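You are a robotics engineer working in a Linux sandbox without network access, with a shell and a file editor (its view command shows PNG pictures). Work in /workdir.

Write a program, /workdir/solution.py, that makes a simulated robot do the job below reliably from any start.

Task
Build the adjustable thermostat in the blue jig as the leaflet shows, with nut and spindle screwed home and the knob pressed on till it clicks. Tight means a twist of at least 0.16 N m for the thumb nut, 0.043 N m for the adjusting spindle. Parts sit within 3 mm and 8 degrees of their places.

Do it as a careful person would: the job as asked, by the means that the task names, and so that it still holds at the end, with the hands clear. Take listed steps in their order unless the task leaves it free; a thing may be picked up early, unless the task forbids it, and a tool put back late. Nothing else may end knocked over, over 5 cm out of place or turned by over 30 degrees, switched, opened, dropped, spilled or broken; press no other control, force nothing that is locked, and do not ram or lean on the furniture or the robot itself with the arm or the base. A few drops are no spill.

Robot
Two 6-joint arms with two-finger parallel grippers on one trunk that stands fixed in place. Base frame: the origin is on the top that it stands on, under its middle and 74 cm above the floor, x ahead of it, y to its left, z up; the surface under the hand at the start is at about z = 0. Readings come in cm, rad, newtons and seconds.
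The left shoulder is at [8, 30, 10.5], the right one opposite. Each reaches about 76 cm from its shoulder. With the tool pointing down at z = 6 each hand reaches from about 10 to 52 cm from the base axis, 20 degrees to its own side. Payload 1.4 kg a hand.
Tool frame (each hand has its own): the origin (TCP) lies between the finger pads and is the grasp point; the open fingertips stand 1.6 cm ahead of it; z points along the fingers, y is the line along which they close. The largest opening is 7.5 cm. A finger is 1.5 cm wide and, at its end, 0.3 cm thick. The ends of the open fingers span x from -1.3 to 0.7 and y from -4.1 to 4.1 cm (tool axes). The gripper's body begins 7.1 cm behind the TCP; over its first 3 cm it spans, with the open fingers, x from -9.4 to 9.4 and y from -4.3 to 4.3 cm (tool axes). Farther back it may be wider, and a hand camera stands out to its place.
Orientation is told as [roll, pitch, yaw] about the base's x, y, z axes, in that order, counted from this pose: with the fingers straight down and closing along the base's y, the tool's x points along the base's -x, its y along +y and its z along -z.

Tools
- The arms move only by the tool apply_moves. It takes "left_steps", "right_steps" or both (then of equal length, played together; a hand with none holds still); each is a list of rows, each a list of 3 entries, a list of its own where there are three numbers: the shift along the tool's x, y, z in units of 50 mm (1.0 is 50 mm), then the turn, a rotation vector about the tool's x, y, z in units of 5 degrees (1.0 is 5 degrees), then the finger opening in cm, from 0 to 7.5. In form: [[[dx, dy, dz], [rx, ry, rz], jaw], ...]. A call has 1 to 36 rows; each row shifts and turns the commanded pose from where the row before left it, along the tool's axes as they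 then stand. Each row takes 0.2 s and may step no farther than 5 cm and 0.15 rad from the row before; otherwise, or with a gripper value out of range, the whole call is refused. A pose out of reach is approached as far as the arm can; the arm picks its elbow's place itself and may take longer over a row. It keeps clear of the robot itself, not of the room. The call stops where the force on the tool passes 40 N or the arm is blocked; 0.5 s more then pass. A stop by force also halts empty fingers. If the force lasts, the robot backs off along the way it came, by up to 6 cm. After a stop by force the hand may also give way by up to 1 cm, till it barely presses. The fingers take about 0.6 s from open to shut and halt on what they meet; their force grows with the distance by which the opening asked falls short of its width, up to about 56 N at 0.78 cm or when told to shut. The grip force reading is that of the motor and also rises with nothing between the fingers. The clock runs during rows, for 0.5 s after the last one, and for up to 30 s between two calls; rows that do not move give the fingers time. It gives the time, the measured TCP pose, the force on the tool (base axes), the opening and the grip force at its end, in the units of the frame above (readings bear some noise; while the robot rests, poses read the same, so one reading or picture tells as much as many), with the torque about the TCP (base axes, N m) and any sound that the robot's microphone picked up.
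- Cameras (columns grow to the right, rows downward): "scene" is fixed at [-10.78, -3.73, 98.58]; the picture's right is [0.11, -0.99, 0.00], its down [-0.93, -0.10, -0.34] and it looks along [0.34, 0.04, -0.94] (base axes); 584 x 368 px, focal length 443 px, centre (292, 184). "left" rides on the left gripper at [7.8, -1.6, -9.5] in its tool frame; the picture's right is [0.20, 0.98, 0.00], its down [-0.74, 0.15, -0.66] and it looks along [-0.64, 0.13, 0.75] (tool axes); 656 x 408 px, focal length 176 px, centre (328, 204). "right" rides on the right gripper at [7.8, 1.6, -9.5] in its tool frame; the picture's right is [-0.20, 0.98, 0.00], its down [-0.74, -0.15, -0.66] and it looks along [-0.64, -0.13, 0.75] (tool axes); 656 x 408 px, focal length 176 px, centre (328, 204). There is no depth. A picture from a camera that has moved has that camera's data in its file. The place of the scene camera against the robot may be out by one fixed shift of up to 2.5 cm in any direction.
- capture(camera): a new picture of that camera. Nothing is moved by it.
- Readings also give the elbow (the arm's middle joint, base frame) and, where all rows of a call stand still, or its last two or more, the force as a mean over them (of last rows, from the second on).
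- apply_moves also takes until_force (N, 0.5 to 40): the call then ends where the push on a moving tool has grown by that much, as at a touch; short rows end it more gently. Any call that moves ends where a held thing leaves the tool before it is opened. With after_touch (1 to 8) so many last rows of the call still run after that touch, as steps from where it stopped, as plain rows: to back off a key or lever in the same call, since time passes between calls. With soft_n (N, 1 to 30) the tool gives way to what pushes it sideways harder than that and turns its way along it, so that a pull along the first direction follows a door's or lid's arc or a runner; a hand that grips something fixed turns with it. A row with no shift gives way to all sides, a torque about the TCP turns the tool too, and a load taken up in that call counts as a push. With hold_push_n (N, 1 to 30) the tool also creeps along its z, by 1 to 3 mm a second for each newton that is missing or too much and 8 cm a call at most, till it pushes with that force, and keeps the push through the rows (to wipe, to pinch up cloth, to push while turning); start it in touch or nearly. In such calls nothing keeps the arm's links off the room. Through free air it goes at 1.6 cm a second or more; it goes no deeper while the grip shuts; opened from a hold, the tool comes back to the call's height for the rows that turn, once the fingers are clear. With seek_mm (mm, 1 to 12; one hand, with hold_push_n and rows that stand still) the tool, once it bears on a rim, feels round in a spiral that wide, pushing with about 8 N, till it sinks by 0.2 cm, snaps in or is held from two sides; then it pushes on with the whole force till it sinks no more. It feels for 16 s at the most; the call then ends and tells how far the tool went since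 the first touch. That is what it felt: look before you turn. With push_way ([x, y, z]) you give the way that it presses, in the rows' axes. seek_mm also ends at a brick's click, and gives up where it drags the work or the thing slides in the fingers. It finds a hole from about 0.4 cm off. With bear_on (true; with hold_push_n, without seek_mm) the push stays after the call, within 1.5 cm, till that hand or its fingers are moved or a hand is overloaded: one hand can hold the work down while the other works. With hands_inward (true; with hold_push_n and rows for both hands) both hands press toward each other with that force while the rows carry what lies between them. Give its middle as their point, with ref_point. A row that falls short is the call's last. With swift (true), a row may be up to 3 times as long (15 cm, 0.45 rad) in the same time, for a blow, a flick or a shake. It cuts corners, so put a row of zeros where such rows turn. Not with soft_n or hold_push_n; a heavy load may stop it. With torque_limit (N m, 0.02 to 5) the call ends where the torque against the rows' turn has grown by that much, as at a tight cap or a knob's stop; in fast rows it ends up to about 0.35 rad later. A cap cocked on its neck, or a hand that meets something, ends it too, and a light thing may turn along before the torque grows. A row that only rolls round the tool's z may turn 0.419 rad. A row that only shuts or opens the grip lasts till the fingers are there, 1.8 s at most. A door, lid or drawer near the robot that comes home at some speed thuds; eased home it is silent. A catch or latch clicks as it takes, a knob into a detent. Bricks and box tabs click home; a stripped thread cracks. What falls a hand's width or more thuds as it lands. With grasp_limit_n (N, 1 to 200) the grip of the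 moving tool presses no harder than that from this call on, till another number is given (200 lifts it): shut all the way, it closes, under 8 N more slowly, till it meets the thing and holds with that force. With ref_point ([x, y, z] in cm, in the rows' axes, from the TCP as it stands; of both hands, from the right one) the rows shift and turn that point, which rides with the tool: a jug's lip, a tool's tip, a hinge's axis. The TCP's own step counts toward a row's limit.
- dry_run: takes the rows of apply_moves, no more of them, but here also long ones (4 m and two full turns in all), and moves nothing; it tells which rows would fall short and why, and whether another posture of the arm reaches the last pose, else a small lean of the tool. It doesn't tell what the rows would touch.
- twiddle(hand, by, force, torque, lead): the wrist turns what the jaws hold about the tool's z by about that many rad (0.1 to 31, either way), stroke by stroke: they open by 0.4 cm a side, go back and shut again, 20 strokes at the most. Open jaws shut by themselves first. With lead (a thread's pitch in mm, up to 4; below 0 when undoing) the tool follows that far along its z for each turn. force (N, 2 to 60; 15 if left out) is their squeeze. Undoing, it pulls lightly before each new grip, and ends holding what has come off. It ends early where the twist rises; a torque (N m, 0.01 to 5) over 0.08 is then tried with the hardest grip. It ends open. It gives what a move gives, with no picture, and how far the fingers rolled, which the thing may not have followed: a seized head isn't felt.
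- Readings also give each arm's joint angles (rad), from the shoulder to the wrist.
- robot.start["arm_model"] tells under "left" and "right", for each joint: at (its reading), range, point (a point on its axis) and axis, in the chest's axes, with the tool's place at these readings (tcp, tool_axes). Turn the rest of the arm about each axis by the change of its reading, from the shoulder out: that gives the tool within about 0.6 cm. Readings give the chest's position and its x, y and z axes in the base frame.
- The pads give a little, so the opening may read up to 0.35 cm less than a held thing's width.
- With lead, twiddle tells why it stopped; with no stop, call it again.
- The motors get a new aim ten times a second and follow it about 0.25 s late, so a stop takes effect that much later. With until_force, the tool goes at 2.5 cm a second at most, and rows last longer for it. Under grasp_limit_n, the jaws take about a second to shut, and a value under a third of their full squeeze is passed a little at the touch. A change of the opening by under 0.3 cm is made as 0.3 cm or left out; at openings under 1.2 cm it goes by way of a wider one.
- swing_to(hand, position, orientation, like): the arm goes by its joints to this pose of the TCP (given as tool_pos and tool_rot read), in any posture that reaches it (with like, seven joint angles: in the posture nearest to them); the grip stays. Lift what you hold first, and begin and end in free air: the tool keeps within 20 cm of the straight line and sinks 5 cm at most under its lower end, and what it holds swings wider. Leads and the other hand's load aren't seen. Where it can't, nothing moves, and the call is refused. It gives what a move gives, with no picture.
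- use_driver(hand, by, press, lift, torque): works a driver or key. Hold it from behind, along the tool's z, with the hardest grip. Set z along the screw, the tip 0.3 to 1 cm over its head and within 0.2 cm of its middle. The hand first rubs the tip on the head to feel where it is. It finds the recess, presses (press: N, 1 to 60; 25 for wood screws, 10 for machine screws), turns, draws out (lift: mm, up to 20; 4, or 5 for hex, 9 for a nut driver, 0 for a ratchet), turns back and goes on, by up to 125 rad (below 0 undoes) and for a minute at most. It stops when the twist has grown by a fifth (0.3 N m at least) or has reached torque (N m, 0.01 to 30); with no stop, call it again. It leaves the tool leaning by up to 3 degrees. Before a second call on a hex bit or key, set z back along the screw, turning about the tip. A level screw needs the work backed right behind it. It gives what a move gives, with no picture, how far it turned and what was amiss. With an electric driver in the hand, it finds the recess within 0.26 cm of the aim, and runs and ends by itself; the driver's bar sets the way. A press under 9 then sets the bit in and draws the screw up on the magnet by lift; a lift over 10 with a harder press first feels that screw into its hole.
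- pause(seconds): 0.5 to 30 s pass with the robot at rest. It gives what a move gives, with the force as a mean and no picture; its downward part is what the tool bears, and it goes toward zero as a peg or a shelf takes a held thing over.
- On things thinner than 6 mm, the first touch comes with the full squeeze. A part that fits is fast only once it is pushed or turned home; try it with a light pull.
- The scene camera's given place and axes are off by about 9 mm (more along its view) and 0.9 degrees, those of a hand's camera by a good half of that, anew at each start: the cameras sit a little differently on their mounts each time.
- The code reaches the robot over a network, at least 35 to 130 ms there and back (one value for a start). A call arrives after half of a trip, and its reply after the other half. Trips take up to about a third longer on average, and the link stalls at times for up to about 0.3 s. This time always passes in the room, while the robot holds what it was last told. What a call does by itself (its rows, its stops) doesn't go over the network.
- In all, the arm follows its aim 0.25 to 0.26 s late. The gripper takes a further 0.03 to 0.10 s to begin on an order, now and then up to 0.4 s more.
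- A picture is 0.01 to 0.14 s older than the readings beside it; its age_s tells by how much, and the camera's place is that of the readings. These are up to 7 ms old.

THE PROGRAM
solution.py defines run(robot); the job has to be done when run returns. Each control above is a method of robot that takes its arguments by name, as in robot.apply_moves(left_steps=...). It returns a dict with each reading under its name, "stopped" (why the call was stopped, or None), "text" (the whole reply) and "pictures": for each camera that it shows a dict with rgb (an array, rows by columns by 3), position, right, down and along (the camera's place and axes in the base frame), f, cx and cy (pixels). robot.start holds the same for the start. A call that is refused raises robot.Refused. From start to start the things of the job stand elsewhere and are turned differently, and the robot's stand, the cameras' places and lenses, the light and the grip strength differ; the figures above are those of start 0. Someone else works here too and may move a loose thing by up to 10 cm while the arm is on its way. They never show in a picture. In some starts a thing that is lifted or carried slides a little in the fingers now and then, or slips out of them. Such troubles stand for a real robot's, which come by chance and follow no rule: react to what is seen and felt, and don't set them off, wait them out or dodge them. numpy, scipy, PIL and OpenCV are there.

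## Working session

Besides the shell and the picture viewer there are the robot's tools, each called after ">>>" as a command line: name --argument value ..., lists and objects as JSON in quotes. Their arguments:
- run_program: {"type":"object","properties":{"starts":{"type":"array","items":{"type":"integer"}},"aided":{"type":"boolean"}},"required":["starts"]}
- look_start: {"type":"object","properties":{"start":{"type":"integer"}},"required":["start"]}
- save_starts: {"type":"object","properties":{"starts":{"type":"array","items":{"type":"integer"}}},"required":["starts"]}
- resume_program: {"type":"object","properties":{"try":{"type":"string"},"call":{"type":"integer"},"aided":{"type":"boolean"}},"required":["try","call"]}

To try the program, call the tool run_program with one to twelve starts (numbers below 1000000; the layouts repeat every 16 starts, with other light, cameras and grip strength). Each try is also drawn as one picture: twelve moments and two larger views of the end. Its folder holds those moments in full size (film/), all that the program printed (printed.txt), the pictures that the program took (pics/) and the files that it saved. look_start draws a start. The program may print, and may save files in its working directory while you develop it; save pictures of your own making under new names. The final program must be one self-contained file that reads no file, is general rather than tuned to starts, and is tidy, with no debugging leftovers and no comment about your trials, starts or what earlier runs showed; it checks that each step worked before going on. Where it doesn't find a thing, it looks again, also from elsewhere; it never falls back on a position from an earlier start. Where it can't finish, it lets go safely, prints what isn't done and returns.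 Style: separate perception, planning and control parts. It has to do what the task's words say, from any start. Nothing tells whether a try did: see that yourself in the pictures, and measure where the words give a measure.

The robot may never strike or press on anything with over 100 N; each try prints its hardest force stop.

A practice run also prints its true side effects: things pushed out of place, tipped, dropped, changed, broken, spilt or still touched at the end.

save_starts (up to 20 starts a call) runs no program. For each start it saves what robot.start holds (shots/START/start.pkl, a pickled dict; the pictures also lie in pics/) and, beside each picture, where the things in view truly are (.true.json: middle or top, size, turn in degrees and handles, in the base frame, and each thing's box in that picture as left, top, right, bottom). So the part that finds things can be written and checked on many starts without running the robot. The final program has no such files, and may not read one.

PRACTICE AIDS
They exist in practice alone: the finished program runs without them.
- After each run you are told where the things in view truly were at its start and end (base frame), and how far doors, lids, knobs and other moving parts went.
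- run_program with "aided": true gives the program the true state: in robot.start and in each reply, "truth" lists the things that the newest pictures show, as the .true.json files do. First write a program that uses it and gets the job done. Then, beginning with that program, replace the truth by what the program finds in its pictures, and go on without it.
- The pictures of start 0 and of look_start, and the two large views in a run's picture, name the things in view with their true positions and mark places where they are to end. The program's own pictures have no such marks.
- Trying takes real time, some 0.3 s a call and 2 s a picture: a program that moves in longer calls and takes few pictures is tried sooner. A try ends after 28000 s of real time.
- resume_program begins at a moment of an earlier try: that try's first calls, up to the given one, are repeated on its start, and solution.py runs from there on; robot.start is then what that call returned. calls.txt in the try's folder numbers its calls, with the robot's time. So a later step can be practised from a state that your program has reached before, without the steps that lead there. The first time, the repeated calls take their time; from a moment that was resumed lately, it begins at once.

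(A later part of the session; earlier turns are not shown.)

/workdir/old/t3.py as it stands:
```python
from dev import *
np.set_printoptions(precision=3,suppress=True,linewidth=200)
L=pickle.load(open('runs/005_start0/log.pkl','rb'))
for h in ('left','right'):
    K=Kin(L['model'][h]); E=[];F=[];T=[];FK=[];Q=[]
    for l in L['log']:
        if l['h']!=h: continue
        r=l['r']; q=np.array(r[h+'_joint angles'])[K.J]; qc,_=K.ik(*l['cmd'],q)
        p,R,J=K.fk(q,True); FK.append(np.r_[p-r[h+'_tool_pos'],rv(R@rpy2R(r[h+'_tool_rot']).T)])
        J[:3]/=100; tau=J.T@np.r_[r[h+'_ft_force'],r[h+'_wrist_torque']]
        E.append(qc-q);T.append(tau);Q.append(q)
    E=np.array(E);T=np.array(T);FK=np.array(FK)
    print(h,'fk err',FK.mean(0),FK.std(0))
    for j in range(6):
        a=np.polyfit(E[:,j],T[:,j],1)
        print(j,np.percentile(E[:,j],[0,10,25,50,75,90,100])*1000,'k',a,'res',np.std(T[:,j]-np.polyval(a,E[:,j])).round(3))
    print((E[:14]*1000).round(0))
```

```bash
cd /workdir && cat src/h_plan.py
```

```text
from g_scene import *
# =============================================================================
# Planning: grips, viewpoints and routes
# =============================================================================

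Grip = collections.namedtuple("Grip", "hand width lean")
Transfer = collections.namedtuple("Transfer", "merit arm hold width goal")

ALONG, ACROSS, QUARTERS = (0, np.pi), (np.pi / 2, -np.pi / 2), np.arange(4) * np.pi / 2
ANY_TURN = np.arange(24) * np.pi / 12
# Where the pads may meet each part: x, z, how far the fingertips reach past that, the width, the hand's yaws.
CONTACTS = {
    "bracket": [(STUD_X, 2.3, 0.8, 0.49, QUARTERS), (3.3, 2.1, 0.7, 1.2, ALONG), (3.3, 2.1, 0.7, 0.69, ACROSS)],
    "bimetal": [(x, 0.06, 0.3, 1.38 - 0.054 * x, ALONG) for x in (1.9, 2.2, 2.5)] + [(0.3, 0.06, 0.3, 1.8, ALONG)],
    "copper": [(x, 0.06, 0.28, 1.8, ALONG) for x in (0.0, 0.3, 0.55)],
    "brass": [(x, 0.06, 0.28, 1.8, ALONG) for x in (0.15, 0.4, 0.65)],
    "bridge": [(x, 0.1, 0.3, 1.8, ALONG) for x in (2.2, 2.5, 2.8, 3.1, 3.4)],
    "tube": [(0, 1.55, 0.5, 0.85, (0,))], "pin": [(0, 1.0, 0.33, 0.4, (0,))],
    "spacer": [(0, 0.42, 0.33, 2.21, (0,))], "ring": [(0, 0.25, 0.25, 2.42, (0,))],
    "washer": [(0, 0.09, 0.1, 1.41, (0,))], "nut": [(0, 0.9, 0.42, 2.4, (0,))],
    "knob": [(0, 0.9, 0.6, 2.56, (0,))], "spindle": [(0, 2.5, 0.42, 1.8, (0,))],
}
PAD_PLACE = {"nut": 0.0, "spindle": 0.0, "knob": 0.0, "pin": 0.4, "tube": 0.25}      # along the tool's x
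PARKED = np.array([0.0, -0.5, 2.2, 0.05, np.pi / 2, 0.0])
LEANS = (0.0, 0.17, -0.17, 0.35, -0.35, 0.52, -0.52)
STEEP_LEANS = tuple(sign * np.pi / 36 * k for k in range(9, 15) for sign in (1, -1))
SPARE_GAP = 0.8       # how much wider than a part the fingers open
ROUTE_MARGIN = 1.5


def raised(poses, height):
    return pose(height * UP) @ poses


def turns_of(name):
    """The turns about its axis that leave a part as it was."""
    return ANY_TURN if name in ROUND else QUARTERS if name == "tube" else np.zeros(1)


def finger_room(points, gap):
    """How near points in the tool frame come to the fingers."""
    return min(shape.distance(points - [0, side * gap / 2, 0], 1.0).min(initial=1.0)
               for shape, side in zip(FINGERS, (1, -1)))


def in_sight(solids, eye, points):
    """Which of the points none of the solids hides from the eye."""
    return first_hits(solids, eye, unit(points - eye))[0] > np.linalg.norm(points - eye, axis=1) - 0.3


@functools.cache
def grips_for(name, leans):
    """Hand poses in the part's frame at which the fingers meet nothing but the contact."""
    grips = []
    for (x, z, bite, width, yaws), lean in itertools.product(CONTACTS[name], leans):
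        middle = PAD_PLACE.get(name, 0.12)
        to_low_corner = 0.0 if name == "spindle" else -0.35 * np.clip(lean / 0.3, -1, 1)
        for yaw in yaws:
            hand = pose((x, 0, z), turn(yaw * UP) @ turn((0, lean, 0)) @ TOOL_DOWN)
            hand = hand @ pose((-middle - to_low_corner, 0, bite - TIP))
            if finger_room(carry(inverse(hand), SHAPES[name].edges[:, :3]), width + 0.1) > 0:
                grips.append(Grip(hand, width, lean))
    return grips


class Planner:
    """Finds postures and routes that keep the arms clear of the table, its things and each other."""

    def __init__(self, scene):
        self.scene, self.random = scene, np.random.default_rng(1)

    # ---- room ----

    def _gaps(self, points, things, within):
        """Each point's distance from the table and the things, up to a limit."""
        flat = points.reshape(-1, 3)
        gaps = np.minimum(flat[:, 2], within)
        tree = cKDTree(flat, balanced_tree=False, compact_nodes=False)
        for thing in things:
            near = tree.query_ball_point(thing.middle, thing.shape.radius + within)
            if near:
                gaps[near] = np.minimum(gaps[near], thing.shape.distance(carry(inverse(thing.world), flat[near]), within))
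        return gaps.reshape(points.shape[:-1])

    def _arm_room(self, arm, postures, company=None):
        """The room around the arm's links, with the other arm as it is or in each posture of `company`."""
        balls, other = arm.balls(postures), self.scene.rig.other(arm)
        hand, links = slice(len(HAND_BALLS) + 1), slice(len(HAND_BALLS), OWN_BASE.start)

        def apart(first, first_radii, second, second_radii):
            distance = np.linalg.norm(first[..., :, None, :] - second[..., None, :, :], axis=-1)
            return (distance - first_radii[:, None] - second_radii).min((-1, -2))
        return np.min([(self._gaps(balls[..., links, :], self.scene.obstacles, 8.0) - BALL_RADII[links]).min(-1),
                       (np.linalg.norm(balls[..., :2], axis=-1) - BALL_RADII).min(-1) - 4.0,
                       apart(balls[..., hand, :], BALL_RADII[hand], balls[..., OWN_BASE, :], BALL_RADII[OWN_BASE]),
                       *(apart(balls, BALL_RADII, other.balls(q), BALL_RADII) for q in company or [other.q])], axis=0)

    def _things(self, but=None):
        held = [arm.load for arm in self.scene.rig.arms]
        return [thing for thing in self.scene.things + self.scene.obstacles if thing is not but and thing not in held]

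    def room(self, arm, postures):
        """The room around the arm, its hand and its load in each posture."""
        points = hand_points(np.ceil(arm.gap * 2) / 2)[::2]
        if arm.load:
            points = np.vstack([points, carry(arm.load.local, arm.load.shape.edges[::12, :3])])
        gaps = self._gaps(carry_all(arm.hand_pose(postures), points), self._things(), 2 * ROUTE_MARGIN)
        return np.minimum(gaps.min(-1), self._arm_room(arm, postures))

    def _hand_room(self, hand, gap, things):
        """The room around a hand at work; parts of it that are far from the tips need more."""
        points = hand_points(round(gap, 1))
        outer = (self._gaps(carry(hand, points), things, 2.0) - 0.06 * (TIP - points[:, 2])).min()
        near = [carry(inverse(hand) @ thing.world, thing.shape.edges[::2, :3]) for thing in things
                if np.linalg.norm(thing.middle - hand[:3, 3]) < thing.shape.radius + 7]
        return min(outer, finger_room(np.vstack(near), gap)) if near else outer

    # ---- grips ----

    def stance(self, arm, grip, part, places, rise):
        """The best of the part's poses to work at with this grip, as (merit, pose), or None."""
        hands, things, best = places @ grip.hand, self._things(part), None
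        postures, margins = arm.posture(np.array([hands, raised(hands, rise)]))
        ease = np.minimum(margins.min(0), 0.3) - 0.04 * np.abs(postures[0, :, 5])
        usable = np.flatnonzero((margins.min(0) > 0.045) & (np.abs(hands[:, 2, 1]) < 0.1))
        if len(usable):
            ease[usable] += 0.1 * np.minimum(self._arm_room(arm, postures[:, usable], [PARKED]).min(0) - 1.5, 0) * 4
        for k in sorted(usable, key=lambda k: -ease[k]):
            if ease[k] < -0.6 or (best and ease[k] + 0.8 < best[0] + 0.02):
                break
            touching, hovering = (self._hand_room(raised(hands[k], lift), grip.width + SPARE_GAP, things)
                                  for lift in (0.0, 0.5))
            sights = carry(places[k], part.shape.edges[::8, :3])
            seen = in_sight(things, carry(hands[k], arm.camera.local[:3, 3]), sights).mean()
            merit = ease[k] + 1.5 * min(touching, 0.2) + min(hovering, 0.5) - 0.5 * (1 - seen)
            if touching > -0.09 and hovering > 0.12 and (best is None or merit > best[0]):
                best = (merit, places[k])
        return best

    def transfer(self, part, start, goal, rise, leans=LEANS, arms=None):
        """The best way to take the part from its start to the goal in one grip, or None."""
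        turns = np.array([pose(rotation=angle) for angle in turns_of(part.name)])
        best = None
        for grip, arm in itertools.product(grips_for(part.name, leans), arms or self.scene.rig.arms):
            awkward = 0.8 * abs(grip.lean)
            if best and 2.2 - awkward < best.merit:
                continue
            pick = self.stance(arm, grip, part, start @ turns, 2.0)
            place = pick and self.stance(arm, grip, part, goal @ turns, rise)
            if place and (best is None or pick[0] + place[0] - awkward > best.merit):
                spin = inverse(start) @ pick[1]
                best = Transfer(pick[0] + place[0] - awkward, arm, spin @ grip.hand, grip.width, place[1] @ inverse(spin))
        return best

    def stroke(self, hand):
        """The arm that can best roll round this upright hand's axis, and the hand's turns in a clockwise stroke."""
        options = []
        for arm in self.scene.rig.arms:
            outward = hand[:2, 3] - arm.foot.place[:2]
            angles = yaw_of(hand @ pose(rotation=TOOL_DOWN)) - np.arctan2(*outward[::-1]) + np.linspace(-1.9, 1.9, 17)
            turns = np.array([pose(rotation=angle) for angle in angles])
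            margins = arm.posture(np.array([hand @ turns, raised(hand @ turns, 1.0)]))[1].min(0)
            options.append((np.minimum(margins, 0.3).sum() - 10 * (margins.min() < 0.04), arm, turns))
        return max(options, key=lambda option: option[0])[1:]

    # ---- viewpoints ----

    def viewpoint(self, arm, sights, distances, elevations, merit=None, company=()):
        """A route to a posture from which the arm's camera sees these points well, or None.

        `company` are poses that the other hand is going to take meanwhile."""
        count, uniform, target, other = 12000, self.random.uniform, sights.mean(0), self.scene.rig.other(arm)
        azimuth, elevation = uniform(-np.pi, np.pi, count), uniform(*elevations, count)
        towards = np.c_[np.cos(elevation) * np.cos(azimuth), np.cos(elevation) * np.sin(azimuth), np.sin(elevation)]
        eyes = target + towards * uniform(*distances, count)[:, None]
        leans = Rotation.from_rotvec(self.random.normal(0, 0.45, (count, 3)) * [1, 1, 0]).as_matrix()
        cameras = np.tile(np.eye(4), (count, 1, 1))
        cameras[:, :3, :3] = leans @ turns_about(UP, uniform(-np.pi, np.pi, count)) @ TOOL_DOWN @ arm.camera.local[:3, :3]
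        cameras[:, :3, 3] = eyes
        x, y, depth = np.einsum("na,nab->bn", target - eyes, cameras[:, :3, :3])
        postures, margins = arm.posture(cameras @ inverse(arm.camera.local))
        framed = (np.abs(x) < 1.2 * depth) & (np.abs(y) < 0.75 * depth)
        past_hand = (y < -0.4 * depth) | (np.abs(x) > (0.75 + 0.04 * arm.gap) * depth + 0.55 * y)
        usable = np.flatnonzero(framed & past_hand & (margins > 0.06))
        worth = -0.05 * np.linalg.norm(eyes - target, axis=1) - 0.03 * depth - 0.08 * np.abs(postures - arm.q).max(1)
        worth = worth + (merit(towards) if merit else 0)
        theirs = [other.q] + [other.posture(hand)[0] for hand in company]
        usable = usable[self._arm_room(arm, postures[usable], theirs) > ROUTE_MARGIN]
        usable = usable[np.argsort(-worth[usable])[:400]]
        usable = usable[self.room(arm, postures[usable]) > ROUTE_MARGIN][:60] if len(usable) else usable
        standing = self._things() + [self.scene.trunk, *other.links, other.foot]
        moments = [standing + other.solids_at(hand) for hand in company or [other.hand.world]]
        for k in usable:
            worth[k] += 3.0 * np.mean([in_sight(solids, eyes[k], sights) for solids in moments])
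        for k in usable[np.argsort(-worth[usable])[:8]]:
            if "no clear posture" not in arm.objection(postures[k:k + 1]):
                route = self.route(arm, postures[k], 15)
                if route:
                    return route
        return None

    # ---- routes ----

    def _is_clear(self, arm, stations):
        legs = [np.linspace(a, b, int(np.abs(b - a) @ [45, 45, 35, 25, 20, 12] / 2.0) + 2) for a, b in zip(stations, stations[1:])]
        postures = np.vstack(legs)
        tips = arm.hand_pose(postures)[:, :3, 3]
        room = self.room(arm, postures)
        needed = ROUTE_MARGIN
        for end in (0, -1):
            needed = np.minimum(needed, min(0.7 * room[end], room[end] - 0.1) + 0.15 * np.linalg.norm(tips - tips[end], axis=1))
        return (room >= needed).all() and not arm.objection(postures[np.linspace(1, len(postures) - 1, 24).astype(int)])

    def route(self, arm, goal, tries=150):
        """Postures that lead the arm to the goal posture: straight, over the top, or by a random way."""
        start, back, limits = arm.q, -np.eye(6)[1], arm.kinematics.range
        routes = [[goal]] + [[start + back * lift] * (lift > 0) + [goal + back * sink] * (sink > 0) + [goal]
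                             for lift, sink in itertools.product((0, 0.12, 0.25, 0.45), repeat=2) if lift + sink]
        routes.sort(key=lambda route: np.linalg.norm(np.diff([start, *route], axis=0), axis=1).sum())
        for size in np.linspace(0.15, 0.7, tries):
            lift, sink = self.random.choice((0.1, 0.25), 2)
            way = (start + goal) / 2 + back * 0.4 + self.random.normal(0, size, 6)
            routes.append([start + back * lift, way, goal + back * sink, goal])
        for route in routes:
            inside = all(((limits[:, 0] + 0.04 < q) & (q < limits[:, 1] - 0.04)).all() for q in route[:-1])
            if inside and self._is_clear(arm, [start, *route]):
                return route
        return None
```

```bash
cd /workdir && cat src/i_job.py; echo ------; cat harness.py; echo -----; cat solution.py; echo ----; cat t4.py; echo ---; cat ed.py; cat vw.py
```

```text
from h_plan import *
# =============================================================================
# Planning: the job, step by step
# =============================================================================

# Each part goes over or into the mouth of a guide.  Heights count from the bracket's foot: that of the
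# part's seat, that at which it is let go, and that at which it is clear of everything.
Step = collections.namedtuple("Step", "name guide mouth seat release clear")
STUD, SLEEVE, SHAFT = (STUD_X, 0, STUD_TOP), (0, 0, 2.08), (0, 0, 4.68)
STEPS = (Step("bracket", "jig", (0, 0, 2.19), 0.0, 0.0, 0.3),
         Step("bimetal", "bracket", STUD, 0.5, 0.9, 4.2),
         Step("pin", "bimetal", (CUP_X, 0, CUP_TOP), 0.65, 0.75, 2.8),
         Step("tube", "bracket", STUD, 0.62, 1.4, 4.2),
         Step("spacer", "tube", SLEEVE, 0.62, 1.5, 4.2),
         Step("copper", "tube", SLEEVE, 1.24, 1.6, 4.2),
         Step("spacer", "tube", SLEEVE, 1.36, 1.85, 4.2),
         Step("brass", "tube", SLEEVE, 1.98, 2.28, 4.2),
         Step("spacer", "tube", SLEEVE, 2.1, 2.28, 4.2),
         Step("bridge", "bracket", STUD, 2.75, 2.9, 4.2),
         Step("washer", "bracket", STUD, 2.94, 3.4, 4.2),
         Step("nut", "bracket", STUD, 3.58, 3.7, 4.2),
         Step("spindle", "bridge", (BUSH_X, 0, BUSH_TOP), 3.0, 3.05, 4.3),
         Step("ring", "spindle", SHAFT, 5.45, 6.05, 7.2),
         Step("knob", "spindle", SHAFT, 5.87, 6.7, 7.2))

# A thread's pitch, the height of its part when home, that of the fingertips over the part's foot,
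# and the grips for running it down and for making it tight.
Thread = collections.namedtuple("Thread", "pitch home bite light_grip firm_grip tight")
THREADS = {"nut": Thread(0.08, 3.1, 0.5, 10.0, 40.0, 0.16), "spindle": Thread(0.1, 2.45, 2.15, 5.0, 15.0, 0.043)}

OVERVIEW = np.array([0.4, -0.2, 1.7, 1.4, np.pi / 2, 0.4])
MIRRORED = np.array([-1, 1, 1, 1, 1, -1])
GRIP_FORCE = 20.0
ROUGH = np.array([0.12, 0.12, 0.15, 0.03, 0.03, 0.03])
GRIPPING = np.array([0.06, 0.03, 0.05, 0.015, 0.025, 0.025])


class Job:
    def __init__(self, robot):
        self.scene = Scene(robot)
        self.rig, self.belief, self.planner = self.scene.rig, self.scene.belief, Planner(self.scene)
        self.stack = []

    # ---- getting about ----

    def go(self, arm, posture):
        route = self.planner.route(arm, posture)
        if not route:
            raise Setback(f"there is no clear way for the {arm.side} arm")
        arm.glide(route)

    def park(self, arm):
        if np.abs(arm.q - PARKED).max() > 0.1:
            self.go(arm, PARKED)

    def go_over(self, arm, hand, heights):
        """Takes the hand to the first of these heights over the pose that is in easy reach."""
        postures, margins = arm.posture(np.array([raised(hand, height) for height in heights]))
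        self.go(arm, postures[np.argmax(np.minimum(margins, 0.06))])

    def rise(self, arm, height):
        """Lifts the hand straight up, at first in fine steps."""
        start = arm.hand.world
        for lift in (0.35, 0.8):
            arm.settle(arm.hand, raised(start, lift), np.array([0.06, 0.06, 0.2, 0.03, 0.03, 0.03]), 2)
        postures, margins = arm.posture(np.array([raised(start, lift) for lift in np.linspace(0.8, height, 6)]))
        arm.glide([arm.q + postures[max(0, (margins > 0.04).sum() - 1)] - postures[0]], pace=1.0)

    # ---- getting to know the table ----

    def set_up(self):
        stills = []
        for arm, mirror in zip(self.rig.arms, (1, MIRRORED)):
            arm.relax()
            arm.glide([arm.q - 0.35 * np.eye(6)[1], PARKED])
            for gap in (MAX_GAP, 3.0, 0.0):
                arm.open(gap)
                self.scene.fit_fingers(arm)
        for arm, mirror in zip(self.rig.arms, (1, MIRRORED)):
            arm.glide([OVERVIEW * mirror])
        stills = [Still(arm.view(), self.scene.robot_solids) for arm in self.rig.arms]
        for name, where in find_fixtures(stills).items():
            self.scene.add_fixture(name, where)
        self.scene.look(*self.rig.arms)
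        jig = self.scene.fixtures["jig"].place
        self.scene.obstacles = [Frame(pose(jig + (20, 9, 0), SQUARE_ON - 0.1), None, SHAPES["leaflet"]),
                                Frame(pose(jig + (4, -45, 0)), None, Shape([block(-9, 9, -6, 6, 0, 10)], 3.0))]
        return stills

    def survey(self):
        stills = []
        for arm, side in zip(self.rig.arms, (1, -1)):
            self.park(self.rig.other(arm))
            for x, y in ((24, 2), (40, 6), (40, 22), (26, 18), (28, 34), (12, 14)):
                route = self.planner.viewpoint(arm, np.array([[x, side * y, 1.5]]), (19, 27), (1.0, 1.5))
                if route:
                    arm.glide(route)
                    view = arm.view()
                    self.scene.fit([view])
                    stills.append(Still(view, self.scene.robot_solids))
        return stills

    # ---- handling ----

    def guide(self, step):
        return next(thing for thing in (self.scene.fixtures["jig"], *self.stack) if thing.name == step.guide)

    @property
    def foot(self):
        """The pose of the bracket, or of its place in the jig."""
        return self.stack[0].world if self.stack else self.scene.fixtures["jig"].world @ pose(JIG_FLOOR * UP)

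    def mouth(self, step):
        """Where the guide's mouth is, in the bracket's axes."""
        return carry(inverse(self.foot) @ self.guide(step).world, step.mouth)

    def on_guide(self, step, height, aligned=False):
        """The pose of the step's part at this height; `aligned` turns it like the square tube."""
        yaw = wrap(yaw_of(inverse(self.foot) @ self.guide(step).world), np.pi / 2) if step.guide == "tube" else 0.0
        return self.foot @ pose((*self.mouth(step)[:2], height), yaw * aligned)

    def servo(self, arm, frame, goal, tolerance, watchers, tries=4):
        """Moves and looks in turn till the frame is seen to be at the goal."""
        for _ in range(tries):
            arm.settle(frame, goal(), tolerance)
            self.scene.look(*watchers)
            if (np.abs(miss_of(frame, goal())) < 1.4 * tolerance).all():
                return True
        return False

    def pick(self, part, way):
        arm, tip = way.arm, Frame(pose(TIP * UP), way.arm.hand)
        arm.open(way.width + SPARE_GAP)
        self.go_over(arm, part.world @ way.hold, (4.0, 3.0, 2.0))
        self.belief.widen(part, spread((0.1, 0.1, 0), 0), np.eye(3))
        fit = self.scene.look(arm)
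        if fit.match(part) < 0.4:
            raise Setback(f"the {part.name} is not where it was")
        for height, tolerance in ((1.6, ROUGH), (0.7, ROUGH * [1, 0.5, 1, 1, 1, 1]), (0.0, GRIPPING)):
            self.servo(arm, tip, lambda: raised(part.world @ way.hold @ tip.local, height), tolerance, [arm])
        arm.shut(GRIP_FORCE)
        if abs(arm.gap - way.width + 0.1) > 0.3:
            raise Setback(f"the fingers missed the {part.name}")
        self.take(arm, part, way.hold)
        self.scene.look(arm)
        self.rise(arm, 3.0)

    def take(self, arm, part, hold):
        """Notes that the part is in the hand, which has squared it up between the pads."""
        twist = twist_between(hold, inverse(part.world) @ arm.hand.world) * [1, 0, 1, 1, 1, 0]
        part.parent, part.local, arm.load = arm.hand, inverse(hold @ pose(twist[:3], twist[3:])), part
        self.belief.reset(part, spread((0.08, 0.02, 0.06), (0.03, 0.03, 0.015)), arm.hand.world[:3, :3])

    def watch(self, arm, sights, hands):
        """Brings the other hand's camera to where it sees these points from the side, while the arm works."""
        other, along = self.rig.other(arm), unit((arm.camera.place - sights.mean(0)) * [1, 1, 0])
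        route = self.planner.viewpoint(other, sights, (10, 22), (0.15, 0.9), company=hands,
                                       merit=lambda towards: -0.8 * (towards @ along) ** 2 - 0.4 * towards[:, 2])
        if not route:
            return [arm]
        other.glide(route)
        return [arm, other]

    def place(self, part, way, step):
        arm, spin = way.arm, inverse(self.on_guide(step, step.release)) @ way.goal
        entry = self.mouth(step)[2]

        def goal(height, aligned=True):
            return self.on_guide(step, height, aligned) @ spin

        def hand_at(height):
            return goal(height) @ inverse(part.local)
        self.go_over(arm, hand_at(step.clear), (2.5, 1.8, 1.2))
        around = carry(self.on_guide(step, entry), [(0.5 * np.cos(a), 0.5 * np.sin(a), z) for a in QUARTERS for z in (-0.3, 0.3)])
        sights = np.vstack([around, carry(goal(entry + 0.2), part.shape.edges[::len(part.shape.edges) // 12, :3])])
        watchers = self.watch(arm, sights, [hand_at(entry + 0.2), hand_at(step.release)])
        self.belief.widen(part, spread((0.1, 0.01, 0.1), (0.02, 0.05, 0.01)), arm.hand.world[:3, :3])
        self.scene.look(*watchers)
        yaw = 0.1 if part.name in ROUND else {"bracket": 0.007, "bridge": 0.012}.get(part.name, 0.025)
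        fine, loose = np.array([0.025, 0.025, 0.08, 0.03, 0.03, yaw]), np.array([0.06, 0.06, 0.1, 0.04, 0.04, 1.5 * yaw])
        for height in np.arange(step.clear + 0.4, entry + 0.5, -0.9):
            self.servo(arm, part, lambda: goal(height), loose, watchers, 2)
        self.servo(arm, part, lambda: goal(entry + 0.18), fine, watchers, 6)
        rest = entry - 0.3 - step.release
        for height in np.linspace(entry - 0.3, step.release, int(rest / 0.9 + 1.8)) if rest > 0.15 else [step.release]:
            arm.settle(part, goal(height, height > step.release), np.r_[fine[:2] * (1.4 if height > entry - 0.5 else 2.4), loose[2:]], 4)
            self.loosen(part)
            self.scene.look(*watchers)
        return watchers, spin

    def loosen(self, part):
        """Allows for what a touch may have shifted."""
        self.belief.widen(part, spread(0.02, 0.01))
        for thing in self.stack:
            play = 0.03 if thing.name == "tube" else 0.005
            self.belief.widen(thing, spread((0.015, 0.015, 0.004), (0.006, 0.004, play * (thing.name not in ROUND))))

    def release(self, part, way, step, watchers, spin):
        arm = way.arm
        arm.open(way.width + 0.6)
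        arm.load = None
        self.scene.rest(part, self.on_guide(step, step.seat) @ spin, 0.04, 0.04,
                        self.stack[0] if self.stack else self.scene.fixtures["jig"])
        self.belief.widen(part, spread((0, 0, 0.05), (0.02, 0.02, 0)))
        self.rise(arm, step.clear + 1.5 - step.release)
        fit = self.scene.look(*watchers)
        self.stack.append(part)
        return fit

    def height_of(self, part):
        return carry(inverse(self.foot), part.place)[2]

    def screw_home(self, part, step):
        thread, width = THREADS[part.name], CONTACTS[part.name][0][3]

        def hand(lift=0.0):
            return self.on_guide(step, self.height_of(part) + thread.bite + TIP + lift) @ pose(rotation=TOOL_DOWN)
        arm, turns = self.planner.stroke(hand())
        tip, heights = Frame(pose(TIP * UP), arm.hand), []
        self.park(self.rig.other(arm))
        arm.open(width + 1.2)
        top = part.shape.box[1, 2] - thread.bite
        self.go_over(arm, hand() @ turns[0], top + np.array([2.0, 1.5, 1.0]))
        for lift in np.arange(top + 0.5, 0.5, -1.0):
            self.servo(arm, tip, lambda: hand(lift) @ turns[0] @ tip.local, ROUGH, [arm], 2)
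        for _ in range(24):
            self.servo(arm, tip, lambda: hand() @ turns[0] @ tip.local, GRIPPING * [1, 1.3, 2, 1.7, 1, 4], [arm])
            arm.shut(thread.light_grip)
            sinks = np.linspace(0, 0.6 * thread.pitch, len(turns)) + 0.2
            arm.trace(arm.posture(np.array([hand(-sink) @ turned for sink, turned in zip(sinks, turns)]))[0], hold=2)
            self.note(arm, "stroke")
            arm.open(width + 1.2)
            self.scene.rest(part, self.on_guide(step, max(self.height_of(part) - 0.3 * thread.pitch, thread.home - 0.05)),
                            0.03, 0, self.stack[0])
            self.belief.widen(part, spread((0, 0, 0.1), (0.02, 0.02, 0)))
            self.loosen(part)
            self.scene.look(arm)
            arm.trace(arm.posture(hand() @ turns[::-1])[0])
            arm.relax()
            self.scene.look(arm)
            heights.append(self.height_of(part))
            self.note(arm, "height", heights[-1])
            if len(heights) > 3 and heights[-1] < thread.home + 0.12 and heights[-3] - heights[-1] < 0.5 * thread.pitch:
                break
        return arm, turns, hand, tip

    def fit_part(self, step):
        part = next(part for part in self.scene.parts if part.name == step.name and part not in self.stack)
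        way = self.planner.transfer(part, part.world, self.on_guide(step, step.release), step.clear + 1.0 - step.release,
                                    STEEP_LEANS if tilt_of(part.world) > 1 else LEANS)
        if way is None:
            raise Setback(f"no grip takes the {part.name} to its seat")
        spin = inverse(self.on_guide(step, step.release)) @ way.goal
        self.park(self.rig.other(way.arm))
        self.pick(part, way)
        way = way._replace(goal=self.on_guide(step, step.release) @ spin)
        watchers, spin = self.place(part, way, step)
        self.release(part, way, step, watchers, spin)
------
"""Development only: logging, overlays, checkpoints."""
import sys,os,pickle,time,json,glob,traceback
sys.path[:0]=['/workdir/src','/workdir']
import i_job
from i_job import *
np.set_printoptions(precision=2,suppress=True,linewidth=200)
T0=time.time()
class Proxy:
    def __init__(s,robot,calls=0): s.__dict__.update(robot=robot,calls=calls,start=robot.start,Refused=robot.Refused,truth={},last=robot.start); s.note(robot.start)
    def note(s,r):
        tr=r.get('truth') or []
        if isinstance(tr,dict): tr=tr.get('things',[])
        s.now=tr
        for t in tr:
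            k=(t['name'],)+(tuple(np.round(t['centre'][:2])) if 'spacer' in t['name'] else ()); s.truth[k]=t
    def __getattr__(s,name):
        f=getattr(s.robot,name)
        def g(**k):
            s.calls+=1; r=f(**k); s.note(r)
            if 'time' in r: s.last=r
            if r.get('stopped'): log('STOP',name,r['stopped'])
            return r
        return g
ROBOT=[None]; LOG=[None]
def log(*a,loud=False):
    if LOG[0] is None: LOG[0]=open('log.txt','w')
    r=ROBOT[0]; line=f"[{r.calls if r else 0} {time.time()-T0:.0f}s] "+' '.join(f'{x:.2f}' if isinstance(x,float) else str(x) for x in a)
    print(line,file=LOG[0],flush=True)
    if loud: print(line)
SH={**{k:v for k,v in SHAPES.items()},'f0':FINGERS[0],'f1':FINGERS[1]}; SHID={id(v):k for k,v in SH.items()}
class P(pickle.Pickler):
    def persistent_id(s,o):
        if isinstance(o,Proxy): return 'robot'
        if isinstance(o,Shape): return SHID.get(id(o))
class U(pickle.Unpickler):
    def persistent_load(s,k): return ROBOT[0] if k=='robot' else SH[k]
def save(name,o):
    with open(name,'wb') as f: P(f).dump(o)
def load(name):
    with open(name,'rb') as f: return U(f).load()
def overlay(c,focus=None,s=3,half=(75,60),dots=True):
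    v=c.view; im=cv2.resize(v.rgb[:,:,::-1].astype('u1'),None,fx=s,fy=s,interpolation=cv2.INTER_CUBIC)
    if dots:
      for p,o,k,cl,u in zip(c.pixels,c.offsets,c.contrast,c.clear,c.usable):
        if not u: continue
        col=(0,255,0) if (abs(o)<.8 and k>9) else (0,0,255)
        if not cl: col=(255,255,0) if col[1] else (255,0,255)
        cv2.circle(im,tuple(int(x) for x in ((p+.5)*s*16-8)),9,col,-1,cv2.LINE_AA,4)
    if focus is not None:
        x,y=np.clip(v.project(focus)[0],half,v.size-half).astype(int); im=im[(y-half[1])*s:(y+half[1])*s,(x-half[0])*s:(x+half[0])*s]
    return np.ascontiguousarray(im[::-1,::-1])
FOCUS=[None]; N=[0]
def wrap_method(cls,name,after=None,before=None):
    f=getattr(cls,name)
    def g(self,*a,**k):
        if before: before(self,*a,**k)
        t=time.time(); r=f(self,*a,**k)
        if after: after(self,r,time.time()-t,*a,**k)
        return r
    setattr(cls,name,g)
def sig(b,f): return np.sqrt(np.diag(b.of(f)))*[10,10,10,1e3,1e3,1e3]
MM=np.array([10,10,10,1e3,1e3,1e3])
def V(t): return '['+' '.join(f'{x:.1f}' for x in t[:3])+'|'+' '.join(f'{x:.0f}' for x in t[3:])+']'
def after_fit(s,fit,dt,views,*a,**k):
    N[0]+=1; p=FOCUS[0]; os.makedirs('dbg',exist_ok=True)
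    ims=[overlay(c,p.middle,4) if p else overlay(c,None,2) for c in fit.contours]
    im=np.hstack(ims); cv2.putText(im,f'{N[0]} {p.name if p else ""}',(4,16),0,.6,(0,255,255),1); cv2.imwrite(f'dbg/{N[0]:04d}.jpg',im,[1,88])
    txt=' '.join(f'{b.name[:5]}={fit.match(b):.2f}/{fit.seen(b):.0f}' for b in ([p,s.fixtures['jig']] if p else list(s.fixtures.values())) if fit.seen(b))
    hands=' '.join(a.side[0]+V(fit.moved[a.hand]*MM) for a in s.rig.arms if a.hand in fit.moved)
    log(f'  look{N[0]}',txt,hands,*(['part',V(fit.moved[p]*MM),'sig',V(sig(s.belief,p))] if p in fit.moved else []))
def before_fit(s,views,*a,**k):
    if CFG.get('keep'):
        os.makedirs('dbg',exist_ok=True)
        for v in views: v.__dict__.pop('tints',None)
        save(f'dbg/{N[0]+1:04d}.pkl',(s,views,FOCUS[0]))
CFG={}
def instrument():
    wrap_method(Scene,'fit',after_fit,before_fit)
    wrap_method(Scene,'fit_fingers',lambda s,r,dt,arm:log('fingers',arm.side,arm.gap,r,arm.camera.local[:3,3],sig(s.belief,arm.camera).round(1)))
    st={}
    wrap_method(Arm,'settle',lambda s,r,dt,frame,goal,tol,*a:log('  settle',r,ROBOT[0].calls-st['n'],V(st['m']),'->',V(miss_of(frame,goal)*MM)),lambda s,frame,goal,*a:st.update(n=ROBOT[0].calls,m=miss_of(frame,goal)*MM))
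    wrap_method(Arm,'shut',lambda s,r,dt,f:log('shut',s.gap,ROBOT[0].last[s.side+'_grasp_force']))
    wrap_method(Planner,'route',lambda s,r,dt,arm,goal,*a:log('route',arm.side,len(r or ''),f'{dt:.1f}s',arm.hand_pose(goal)[:3,3].round(1)))
    wrap_method(Planner,'viewpoint',lambda s,r,dt,arm,target,*a,**k:log('viewpoint',arm.side,f'{dt:.1f}s',target.mean(0),None if r is None else (arm.hand_pose(r[-1])@arm.camera.local)[:3,3]-target.mean(0)))
    def tr(s,r,dt,part,start,*a,**k):
        log('transfer',part.name,start[:3,3],f'{dt:.1f}s',*([None] if r is None else [r.merit,r.arm.side,'contact',carry(r.hold,[0,0,TIP]),'toolz',(start@r.hold)[:3,2],'toolx',(start@r.hold)[:3,0],(r.goal@r.hold)[:3,0]]))
    wrap_method(Planner,'transfer',tr)
    wrap_method(Arm,'objection',lambda s,r,dt,p:r and log('objection',len(p),r[:230]))
    def pl(s,r,dt,step,**k):
        if not CFG.get('pulses'): return
        I=lambda v:' '.join(f'{x*1e3:5.1f}' for x in v); l=ROBOT[0].last
        log('      pulse',I(step),'|',I(s.q-st['q']),'| dz',I(s.dead_zone[(step>0).astype(int),np.arange(6)]/DEAD_ZONE/1e3),l[s.side+'_ft_force'])
    wrap_method(Arm,'_pulse',pl,lambda s,step:st.update(q=s.q.copy()))
    wrap_method(Job,'pick',None,lambda s,part,*a,**k:FOCUS.__setitem__(0,part))
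NAMES={'thermostat bracket':'bracket','bimetal strip':'bimetal','ceramic push pin':'pin','ceramic spacer':'spacer','copper contact blade':'copper','brass contact blade':'brass','steel bridge':'bridge','washer':'washer','red stop ring':'ring','thumb nut':'nut','adjusting spindle':'spindle','black knob':'knob','square ceramic tube':'tube'}
def truth_pose(t):
    n=NAMES[t['name']]; c=np.array(t['centre'],float); y=np.radians(t['yaw'])
    if n=='spindle' and t['tilt']>45: return pose([c[0],c[1],.9],y)@pose(rotation=[0,-np.pi/2,0])@pose([0,0,-2.34])
    return pose([c[0],c[1],1.4 if n=='brass' and t['foot_top_z'][0]>.5 else t['foot_top_z'][0]],y)@pose([-SHAPES[n].middle[0],0,0])
def start(robot,**cfg):
    CFG.update(cfg); instrument(); ROBOT[0]=Proxy(robot); return ROBOT[0]
def checkpoint(job,name):
    save(f'ck_{name}.pkl',(job,ROBOT[0].calls,ROBOT[0].truth)); log('CHECKPOINT',name,'call',ROBOT[0].calls,loud=True)
def resume(path):
    job,ROBOT[0].__dict__['calls'],ROBOT[0].__dict__['truth']=load(path); return job
def add_truth_parts(job,truth):
    jig=job.scene.fixtures['jig']; p=jig.place
    true=np.array([27.5 if p[0]>25 else 22.5,np.round((p[1]-1)/5)*5+1,0]); fix=jig.world@inverse(pose(true,-np.pi/2))
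    for t in truth.values():
        if t['name'] in NAMES:
            part=job.scene.add_part(NAMES[t['name']],fix@truth_pose(t))
    return fix
def tell(r,side):
    log('REPLY',{k.replace(side+'_',''):v for k,v in r.items() if (k.startswith(side) and 'elbow' not in k) or k in('stopped','time','sound')})
    log('TEXT',' / '.join(l for l in r['text'].split('\n') if not l.startswith(('left_','right_','chest','time')))[:900])
def truths(job,*names):
    r=ROBOT[0]; log('TRUTH',[(NAMES[t['name']],t['centre'],t['yaw'],t['tilt'],t['foot_top_z']) for t in r.now if NAMES.get(t['name']) in names])
-----
import sys; sys.path.insert(0,'/workdir')
from harness import *
DATA=[]
def run(robot):
    robot=start(robot,keep=False,pulses=False); job=resume('/workdir/runs/014_start5/ck_10.pkl'); self=job
    ask=Rig.ask
    def ask2(s,control,**k):
        r=ask(s,control,**k)
        extra=[l for l in r['text'].split('\n') if l and not l.startswith(('left_','right_','chest','time'))]
        keys=[k for k in r if k not in robot.start and k not in('truth',)]
        if control=='apply_moves' and (any(w in r['text'].lower() for w in ('click','crack','thud','sound','hear')) or CFG.get('all')): log('TEXT',extra,{k:r[k] for k in keys})
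        return r
    Rig.ask=ask2
    def rep(arm,tag,*more):
        S=arm.side; l=robot.last; lag=(arm.kinematics.solve(arm.command)[0]+SAG-arm.q)
        if tag=='height': log('HEIGHT',*more); truths(job,'nut','spindle'); return
        DATA.append((tag,S,arm.q.copy(),lag,l[S+'_wrist_torque'],l[S+'_ft_force'],l[S+'_grasp_force'],arm.kinematics.jacobian(arm.q,arm.kinematics.tool_pose(arm.q)[:3,3]))); save('data.pkl',DATA)
        log(tag,'tip',carry(inverse(self.foot)@arm.hand.world,[0,0,TIP]),'q6',f'{arm.q[5]:.3f}','lag',(lag*1e3).round(),'T',l[S+'_wrist_torque'],'F',l[S+'_ft_force'],'grip',l[S+'_finger_gap'],l[S+'_grasp_force'])
    Job.note=staticmethod(rep)
    def test(part,step,arm,turns,hand,tip,forces):
        width=CONTACTS[part.name][0][3]
        for f in forces:
            self.servo(arm, tip, lambda: hand() @ turns[0] @ tip.local, GRIPPING * [1, 1.3, 2, 1.7, 1, 4], [arm])
            if f: arm.shut(f)
            qs=arm.posture(np.array([hand(-.2)@turns[0]@pose(rotation=a) for a in np.arange(0,1.21,.05)]))[0]
            cm=qs+DRAG*np.clip(np.gradient(qs,axis=0)/.002,-1,1)-SAG
            for k in range(1,len(cm)-2,3):
                arm._send(list(cm[k:k+3])); rep(arm,f'test{f}')
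            arm.open(width+1.2); self.loosen(part); self.scene.look(arm); truths(job,part.name,'bracket')
            arm.trace(arm.posture(np.array([hand()@turns[0]@pose(rotation=a) for a in np.arange(1.2,-.01,-.2)]))[0]); arm.relax()
        self.rise(arm,3.5)
    try:
        for a in job.rig.arms: a.relax()
        step=STEPS[11]; self.fit_part(step); part=self.stack[-1]; truths(job,'nut')
        r=self.screw_home(part,step); checkpoint(job,'11a'); test(part,step,*r,(0,10,25,40,200)); checkpoint(job,'11')
        step=STEPS[12]; self.fit_part(step); part=self.stack[-1]; truths(job,'spindle','bracket')
        r=self.screw_home(part,step); checkpoint(job,'12a'); test(part,step,*r,(0,5,12,25,40,200)); checkpoint(job,'12')
        step=STEPS[13]; self.fit_part(step); truths(job,'ring','spindle','bracket'); checkpoint(job,'13')
        step=STEPS[14]
        part = next(part for part in self.scene.parts if part.name == step.name and part not in self.stack)
        way = self.planner.transfer(part, part.world, self.on_guide(step, step.release), step.clear + 1.0 - step.release)
        spin = inverse(self.on_guide(step, step.release)) @ way.goal
        self.park(self.rig.other(way.arm)); self.pick(part, way); arm=way.arm
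        way = way._replace(goal=self.on_guide(step, step.release) @ spin)
        watchers, spin = self.place(part, way, step); checkpoint(job,'14a'); CFG['all']=True
        arm.shut(200); 
        for f in (2,4,6,8,11,14,17,20,24,28):
            hold=arm.posture(self.on_guide(step,self.height_of(part)-.05)@spin@inverse(part.local))[0]
            arm.push(part.place,f,hold); rep(arm,f'push{f}'); self.loosen(part); self.scene.look(*watchers); log('knob',carry(inverse(self.foot),part.place)); truths(job,'knob','bracket')
            if 'click' in robot.last['text']: break
        arm.relax(); rep(arm,'relaxed')
        self.release(part,way,step,watchers,spin); truths(job,'knob','ring','spindle','bracket')
        for a in job.rig.arms: self.park(a)
    except Exception: log(traceback.format_exc(),loud=True)
----
from harness import *
from t2 import plan_pic
k=sys.argv[1]
first,old,sc,truth,now=load(f'runs/011_start{k}/stills.pkl'); job=load(f'runs/011_start{k}/ck_survey.pkl')[0]
fx=list(job.scene.fixtures.values()); job.scene.parts=[]; add_truth_parts(job,truth); tp=job.scene.parts
t=time.time(); stills=[Still(s,s.solids,fx) for s in old]; print('stills',time.time()-t)
ls=find_leaflets(stills); print([(l.place[:2],np.degrees(yaw_of(l.world)).round()) for l in ls],time.time()-t)
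area=(CELLS[...,0]<56)&(np.abs(CELLS[...,1])<50)&~grown(footprint(ls),1)
pl={f:resting_places(area,fx,f) for f in (0,1)}; known=[]
for n in 'bracket bridge bimetal copper brass spindle spacer spacer spacer ring nut knob washer tube pin'.split():
    t=time.time(); gs=guess_part(stills,n,['lying' if n=='spindle' else 'upright'],pl[n in ROUND and n!='spindle' or n=='tube'],fx+known)
    def err(g):
        p=min((p for p in tp if p.name==n),key=lambda p:np.linalg.norm(p.place-g.where[:3,3])); return np.linalg.norm(p.place-g.where[:3,3])
    print(n,f'{time.time()-t:.1f}s',' '.join(f'({g.score[0]:.2f},{g.score[1]:.2f}|{g.sharpness:.0f}|{err(g):.1f})' for g in gs))
    if gs:
        known.append(Frame(gs[0].where,None,SHAPES[n],n))
        for s in stills: s.blot_out(known[-1])
st=find_strangers(stills,fx+known+ls); print([(s.place[:2],s.shape.box[1,:2]) for s in st])
cv2.imwrite('v/p.png',plan_pic([Still(s,s.solids,fx) for s in old],'',ls+st+known))
---
def sub(path,a,b):
    s=open(path).read(); assert s.count(a)==1,(path,a,s.count(a)); open(path,'w').write(s.replace(a,b))
def between(path,a,b,new):
    s=open(path).read(); i=s.index(a); j=s.index(b,i) if b else len(s); open(path,'w').write(s[:i]+new+s[j:])
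A,B,C,D,E_,F,G,H,I=('src/'+n+'.py' for n in 'a_geometry b_models c_fit d_find e_kinematics f_arm g_scene h_plan i_job'.split())
#!/usr/bin/env python3
"""vw.py out scale cols [rot] files...  (file[:x0,y0,x1,y1])"""
import sys,cv2,numpy as np
out,scale,cols=sys.argv[1],float(sys.argv[2]),int(sys.argv[3]); fs=sys.argv[4:]
rot=fs[0]=='rot'
if rot: fs=fs[1:]
ims=[]
for f in fs:
    c=None
    if ':' in f: f,c=f.split(':'); c=list(map(int,c.split(',')))
    im=cv2.imread(f)
    if c: im=im[c[1]:c[3],c[0]:c[2]]
    if rot: im=im[::-1,::-1]
    im=cv2.resize(im,None,fx=scale,fy=scale,interpolation=cv2.INTER_CUBIC)
    cv2.putText(im,f.split('/')[-1][:-4],(4,14),0,0.5,(0,255,255),1)
    ims.append(im)
H=max(i.shape[0] for i in ims);W=max(i.shape[1] for i in ims)
ims=[np.pad(i,((0,H-i.shape[0]),(0,W-i.shape[1]),(0,0))) for i in ims]
while len(ims)%cols: ims.append(np.zeros_like(ims[0]))
cv2.imwrite('/workdir/v/'+out+'.png',np.vstack([np.hstack(ims[i:i+cols]) for i in range(0,len(ims),cols)]))
```

```bash
cd /workdir; ls runs; ls shots/0 shots/0/pics; cat t2.py; cat t3.py
```

```text
002_start1
003_start0
004_start0
005_start0
006_start0
007_start0
008_start0
009_start0
009_start5
010_start5
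011_start5
011_start7
012_start5
013_start5
014_start5
015_start5
016_start5
017_start5
018_start5
019_start5
shots/0:
pics
start.pkl

shots/0/pics:
000_left.json
000_left.png
000_left.true.json
000_right.json
000_right.png
000_right.true.json
000_scene.json
000_scene.png
000_scene.true.json
from harness import *
def plan_pic(stills,name,things=()):
    t,seen=tints_at(stills,at_level(CELLS,.3)); cols=np.array([(255,80,0),(0,160,0),(0,200,230),(30,110,240),(0,0,255),(255,255,255),(80,80,80),(160,0,160)])
    im=(t@cols).astype('u1'); f,s=covered(stills,0.); im2=np.dstack([f*200+s*40]*3).astype('u1')
    fp=footprint(things); im2[fp&grown(~fp,.6)]=(0,0,255)
    return cv2.resize(np.hstack([im[::-1,::-1],im2[::-1,::-1]]),None,fx=2,fy=2,interpolation=0)
if __name__=='__main__':
  ims=[]
  for k in range(16):
    st=pickle.load(open(f'shots/{k}/start.pkl','rb'))
    class R: start=st
    sc=Scene(R); p=st['pictures']['scene']; t=time.time()
    stills=[Still(View(p,Frame(camera_pose(p))),sc.robot_solids)]
    fx=find_fixtures(stills); print(k,{n:w[:2,3] for n,w in fx.items()})
    ls=find_leaflets(stills); print([(l.place[:2],np.degrees(yaw_of(l.world)).round()) for l in ls],time.time()-t)
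    ims.append(plan_pic(stills,'',ls+[Frame(w,None,SHAPES[n]) for n,w in fx.items()]))
  cv2.imwrite('v/p.png',np.vstack([np.hstack(ims[i:i+2]) for i in range(0,16,2)]))
from harness import *
st=pickle.load(open(f'shots/5/start.pkl','rb'))
class R: start=st
sc=Scene(R); pl=Planner(sc); arm=sc.rig.arms[0]; rng=np.random.default_rng(0)
sc.rig.arms[1].q=PARKED; arm.gap=0
for f in arm.fingers: f.local=np.eye(4)
v=View(st['pictures']['left'],arm.camera); s=Still(v,arm.fingers+arm.body)
pts=at_level(CELLS[::4,::4],1.).reshape(-1,3); pts=pts[(pts[:,0]>0)&(pts[:,0]<56)&(pts[:,1]>-12)&(pts[:,1]<62)]
wt=np.where(pts[:,1]<42,1,.4)
q=np.c_[rng.uniform(-1.3,.8,60000),rng.uniform(-.9,.6,60000),rng.uniform(1,2.6,60000),rng.uniform(-.6,1.5,60000),np.full(60000,np.pi/2),rng.uniform(-1.8,1.8,60000)]
q=q[((q>arm.kinematics.range[:,0]+.1)&(q<arm.kinematics.range[:,1]-.1)).all(1)]
H=arm.hand_pose(q); P=carry_all(H,hand_points(0.)[::4])
ok=(P[...,2].min(1)>16)&((P[...,2]-(P[...,0]-32)*2.2).min(1)>8)&(P[...,1].min(1)>4)&(P[...,0].max(1)<44)
q,H=q[ok],H[ok]; ok=pl._arm_room(arm,q)>2.6; q,H=q[ok],H[ok]; print(len(q),arm.kinematics.range)
S=[]
for h in H:
    s.camera.local=h@arm.camera.local; S.append(np.clip(s.sample(pts)[1]/4.5,0,1)**3)
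S=np.array(S); ch=[0,0,0]
for it in range(12):
    k=it%3; rest=sum(S[c] for i,c in enumerate(ch) if i!=k)*(it>0)
    ch[k]=((1-np.exp(-1.5*(S+rest)))@wt-6*np.abs(q[:,5])).argmax()
for c in ch: print(q[c],H[c][:3,3],(H[c]@arm.camera.local)[:3,3])
print(np.average(1-np.exp(-1.5*sum(S[c] for c in ch)),weights=wt))
im=np.stack([S[c] for c in ch],-1).reshape(len(np.unique(pts[:,0])),-1,3)[::-1,::-1]; cv2.imwrite('v/p.png',cv2.resize(im*255,None,fx=12,fy=12,interpolation=0))
```

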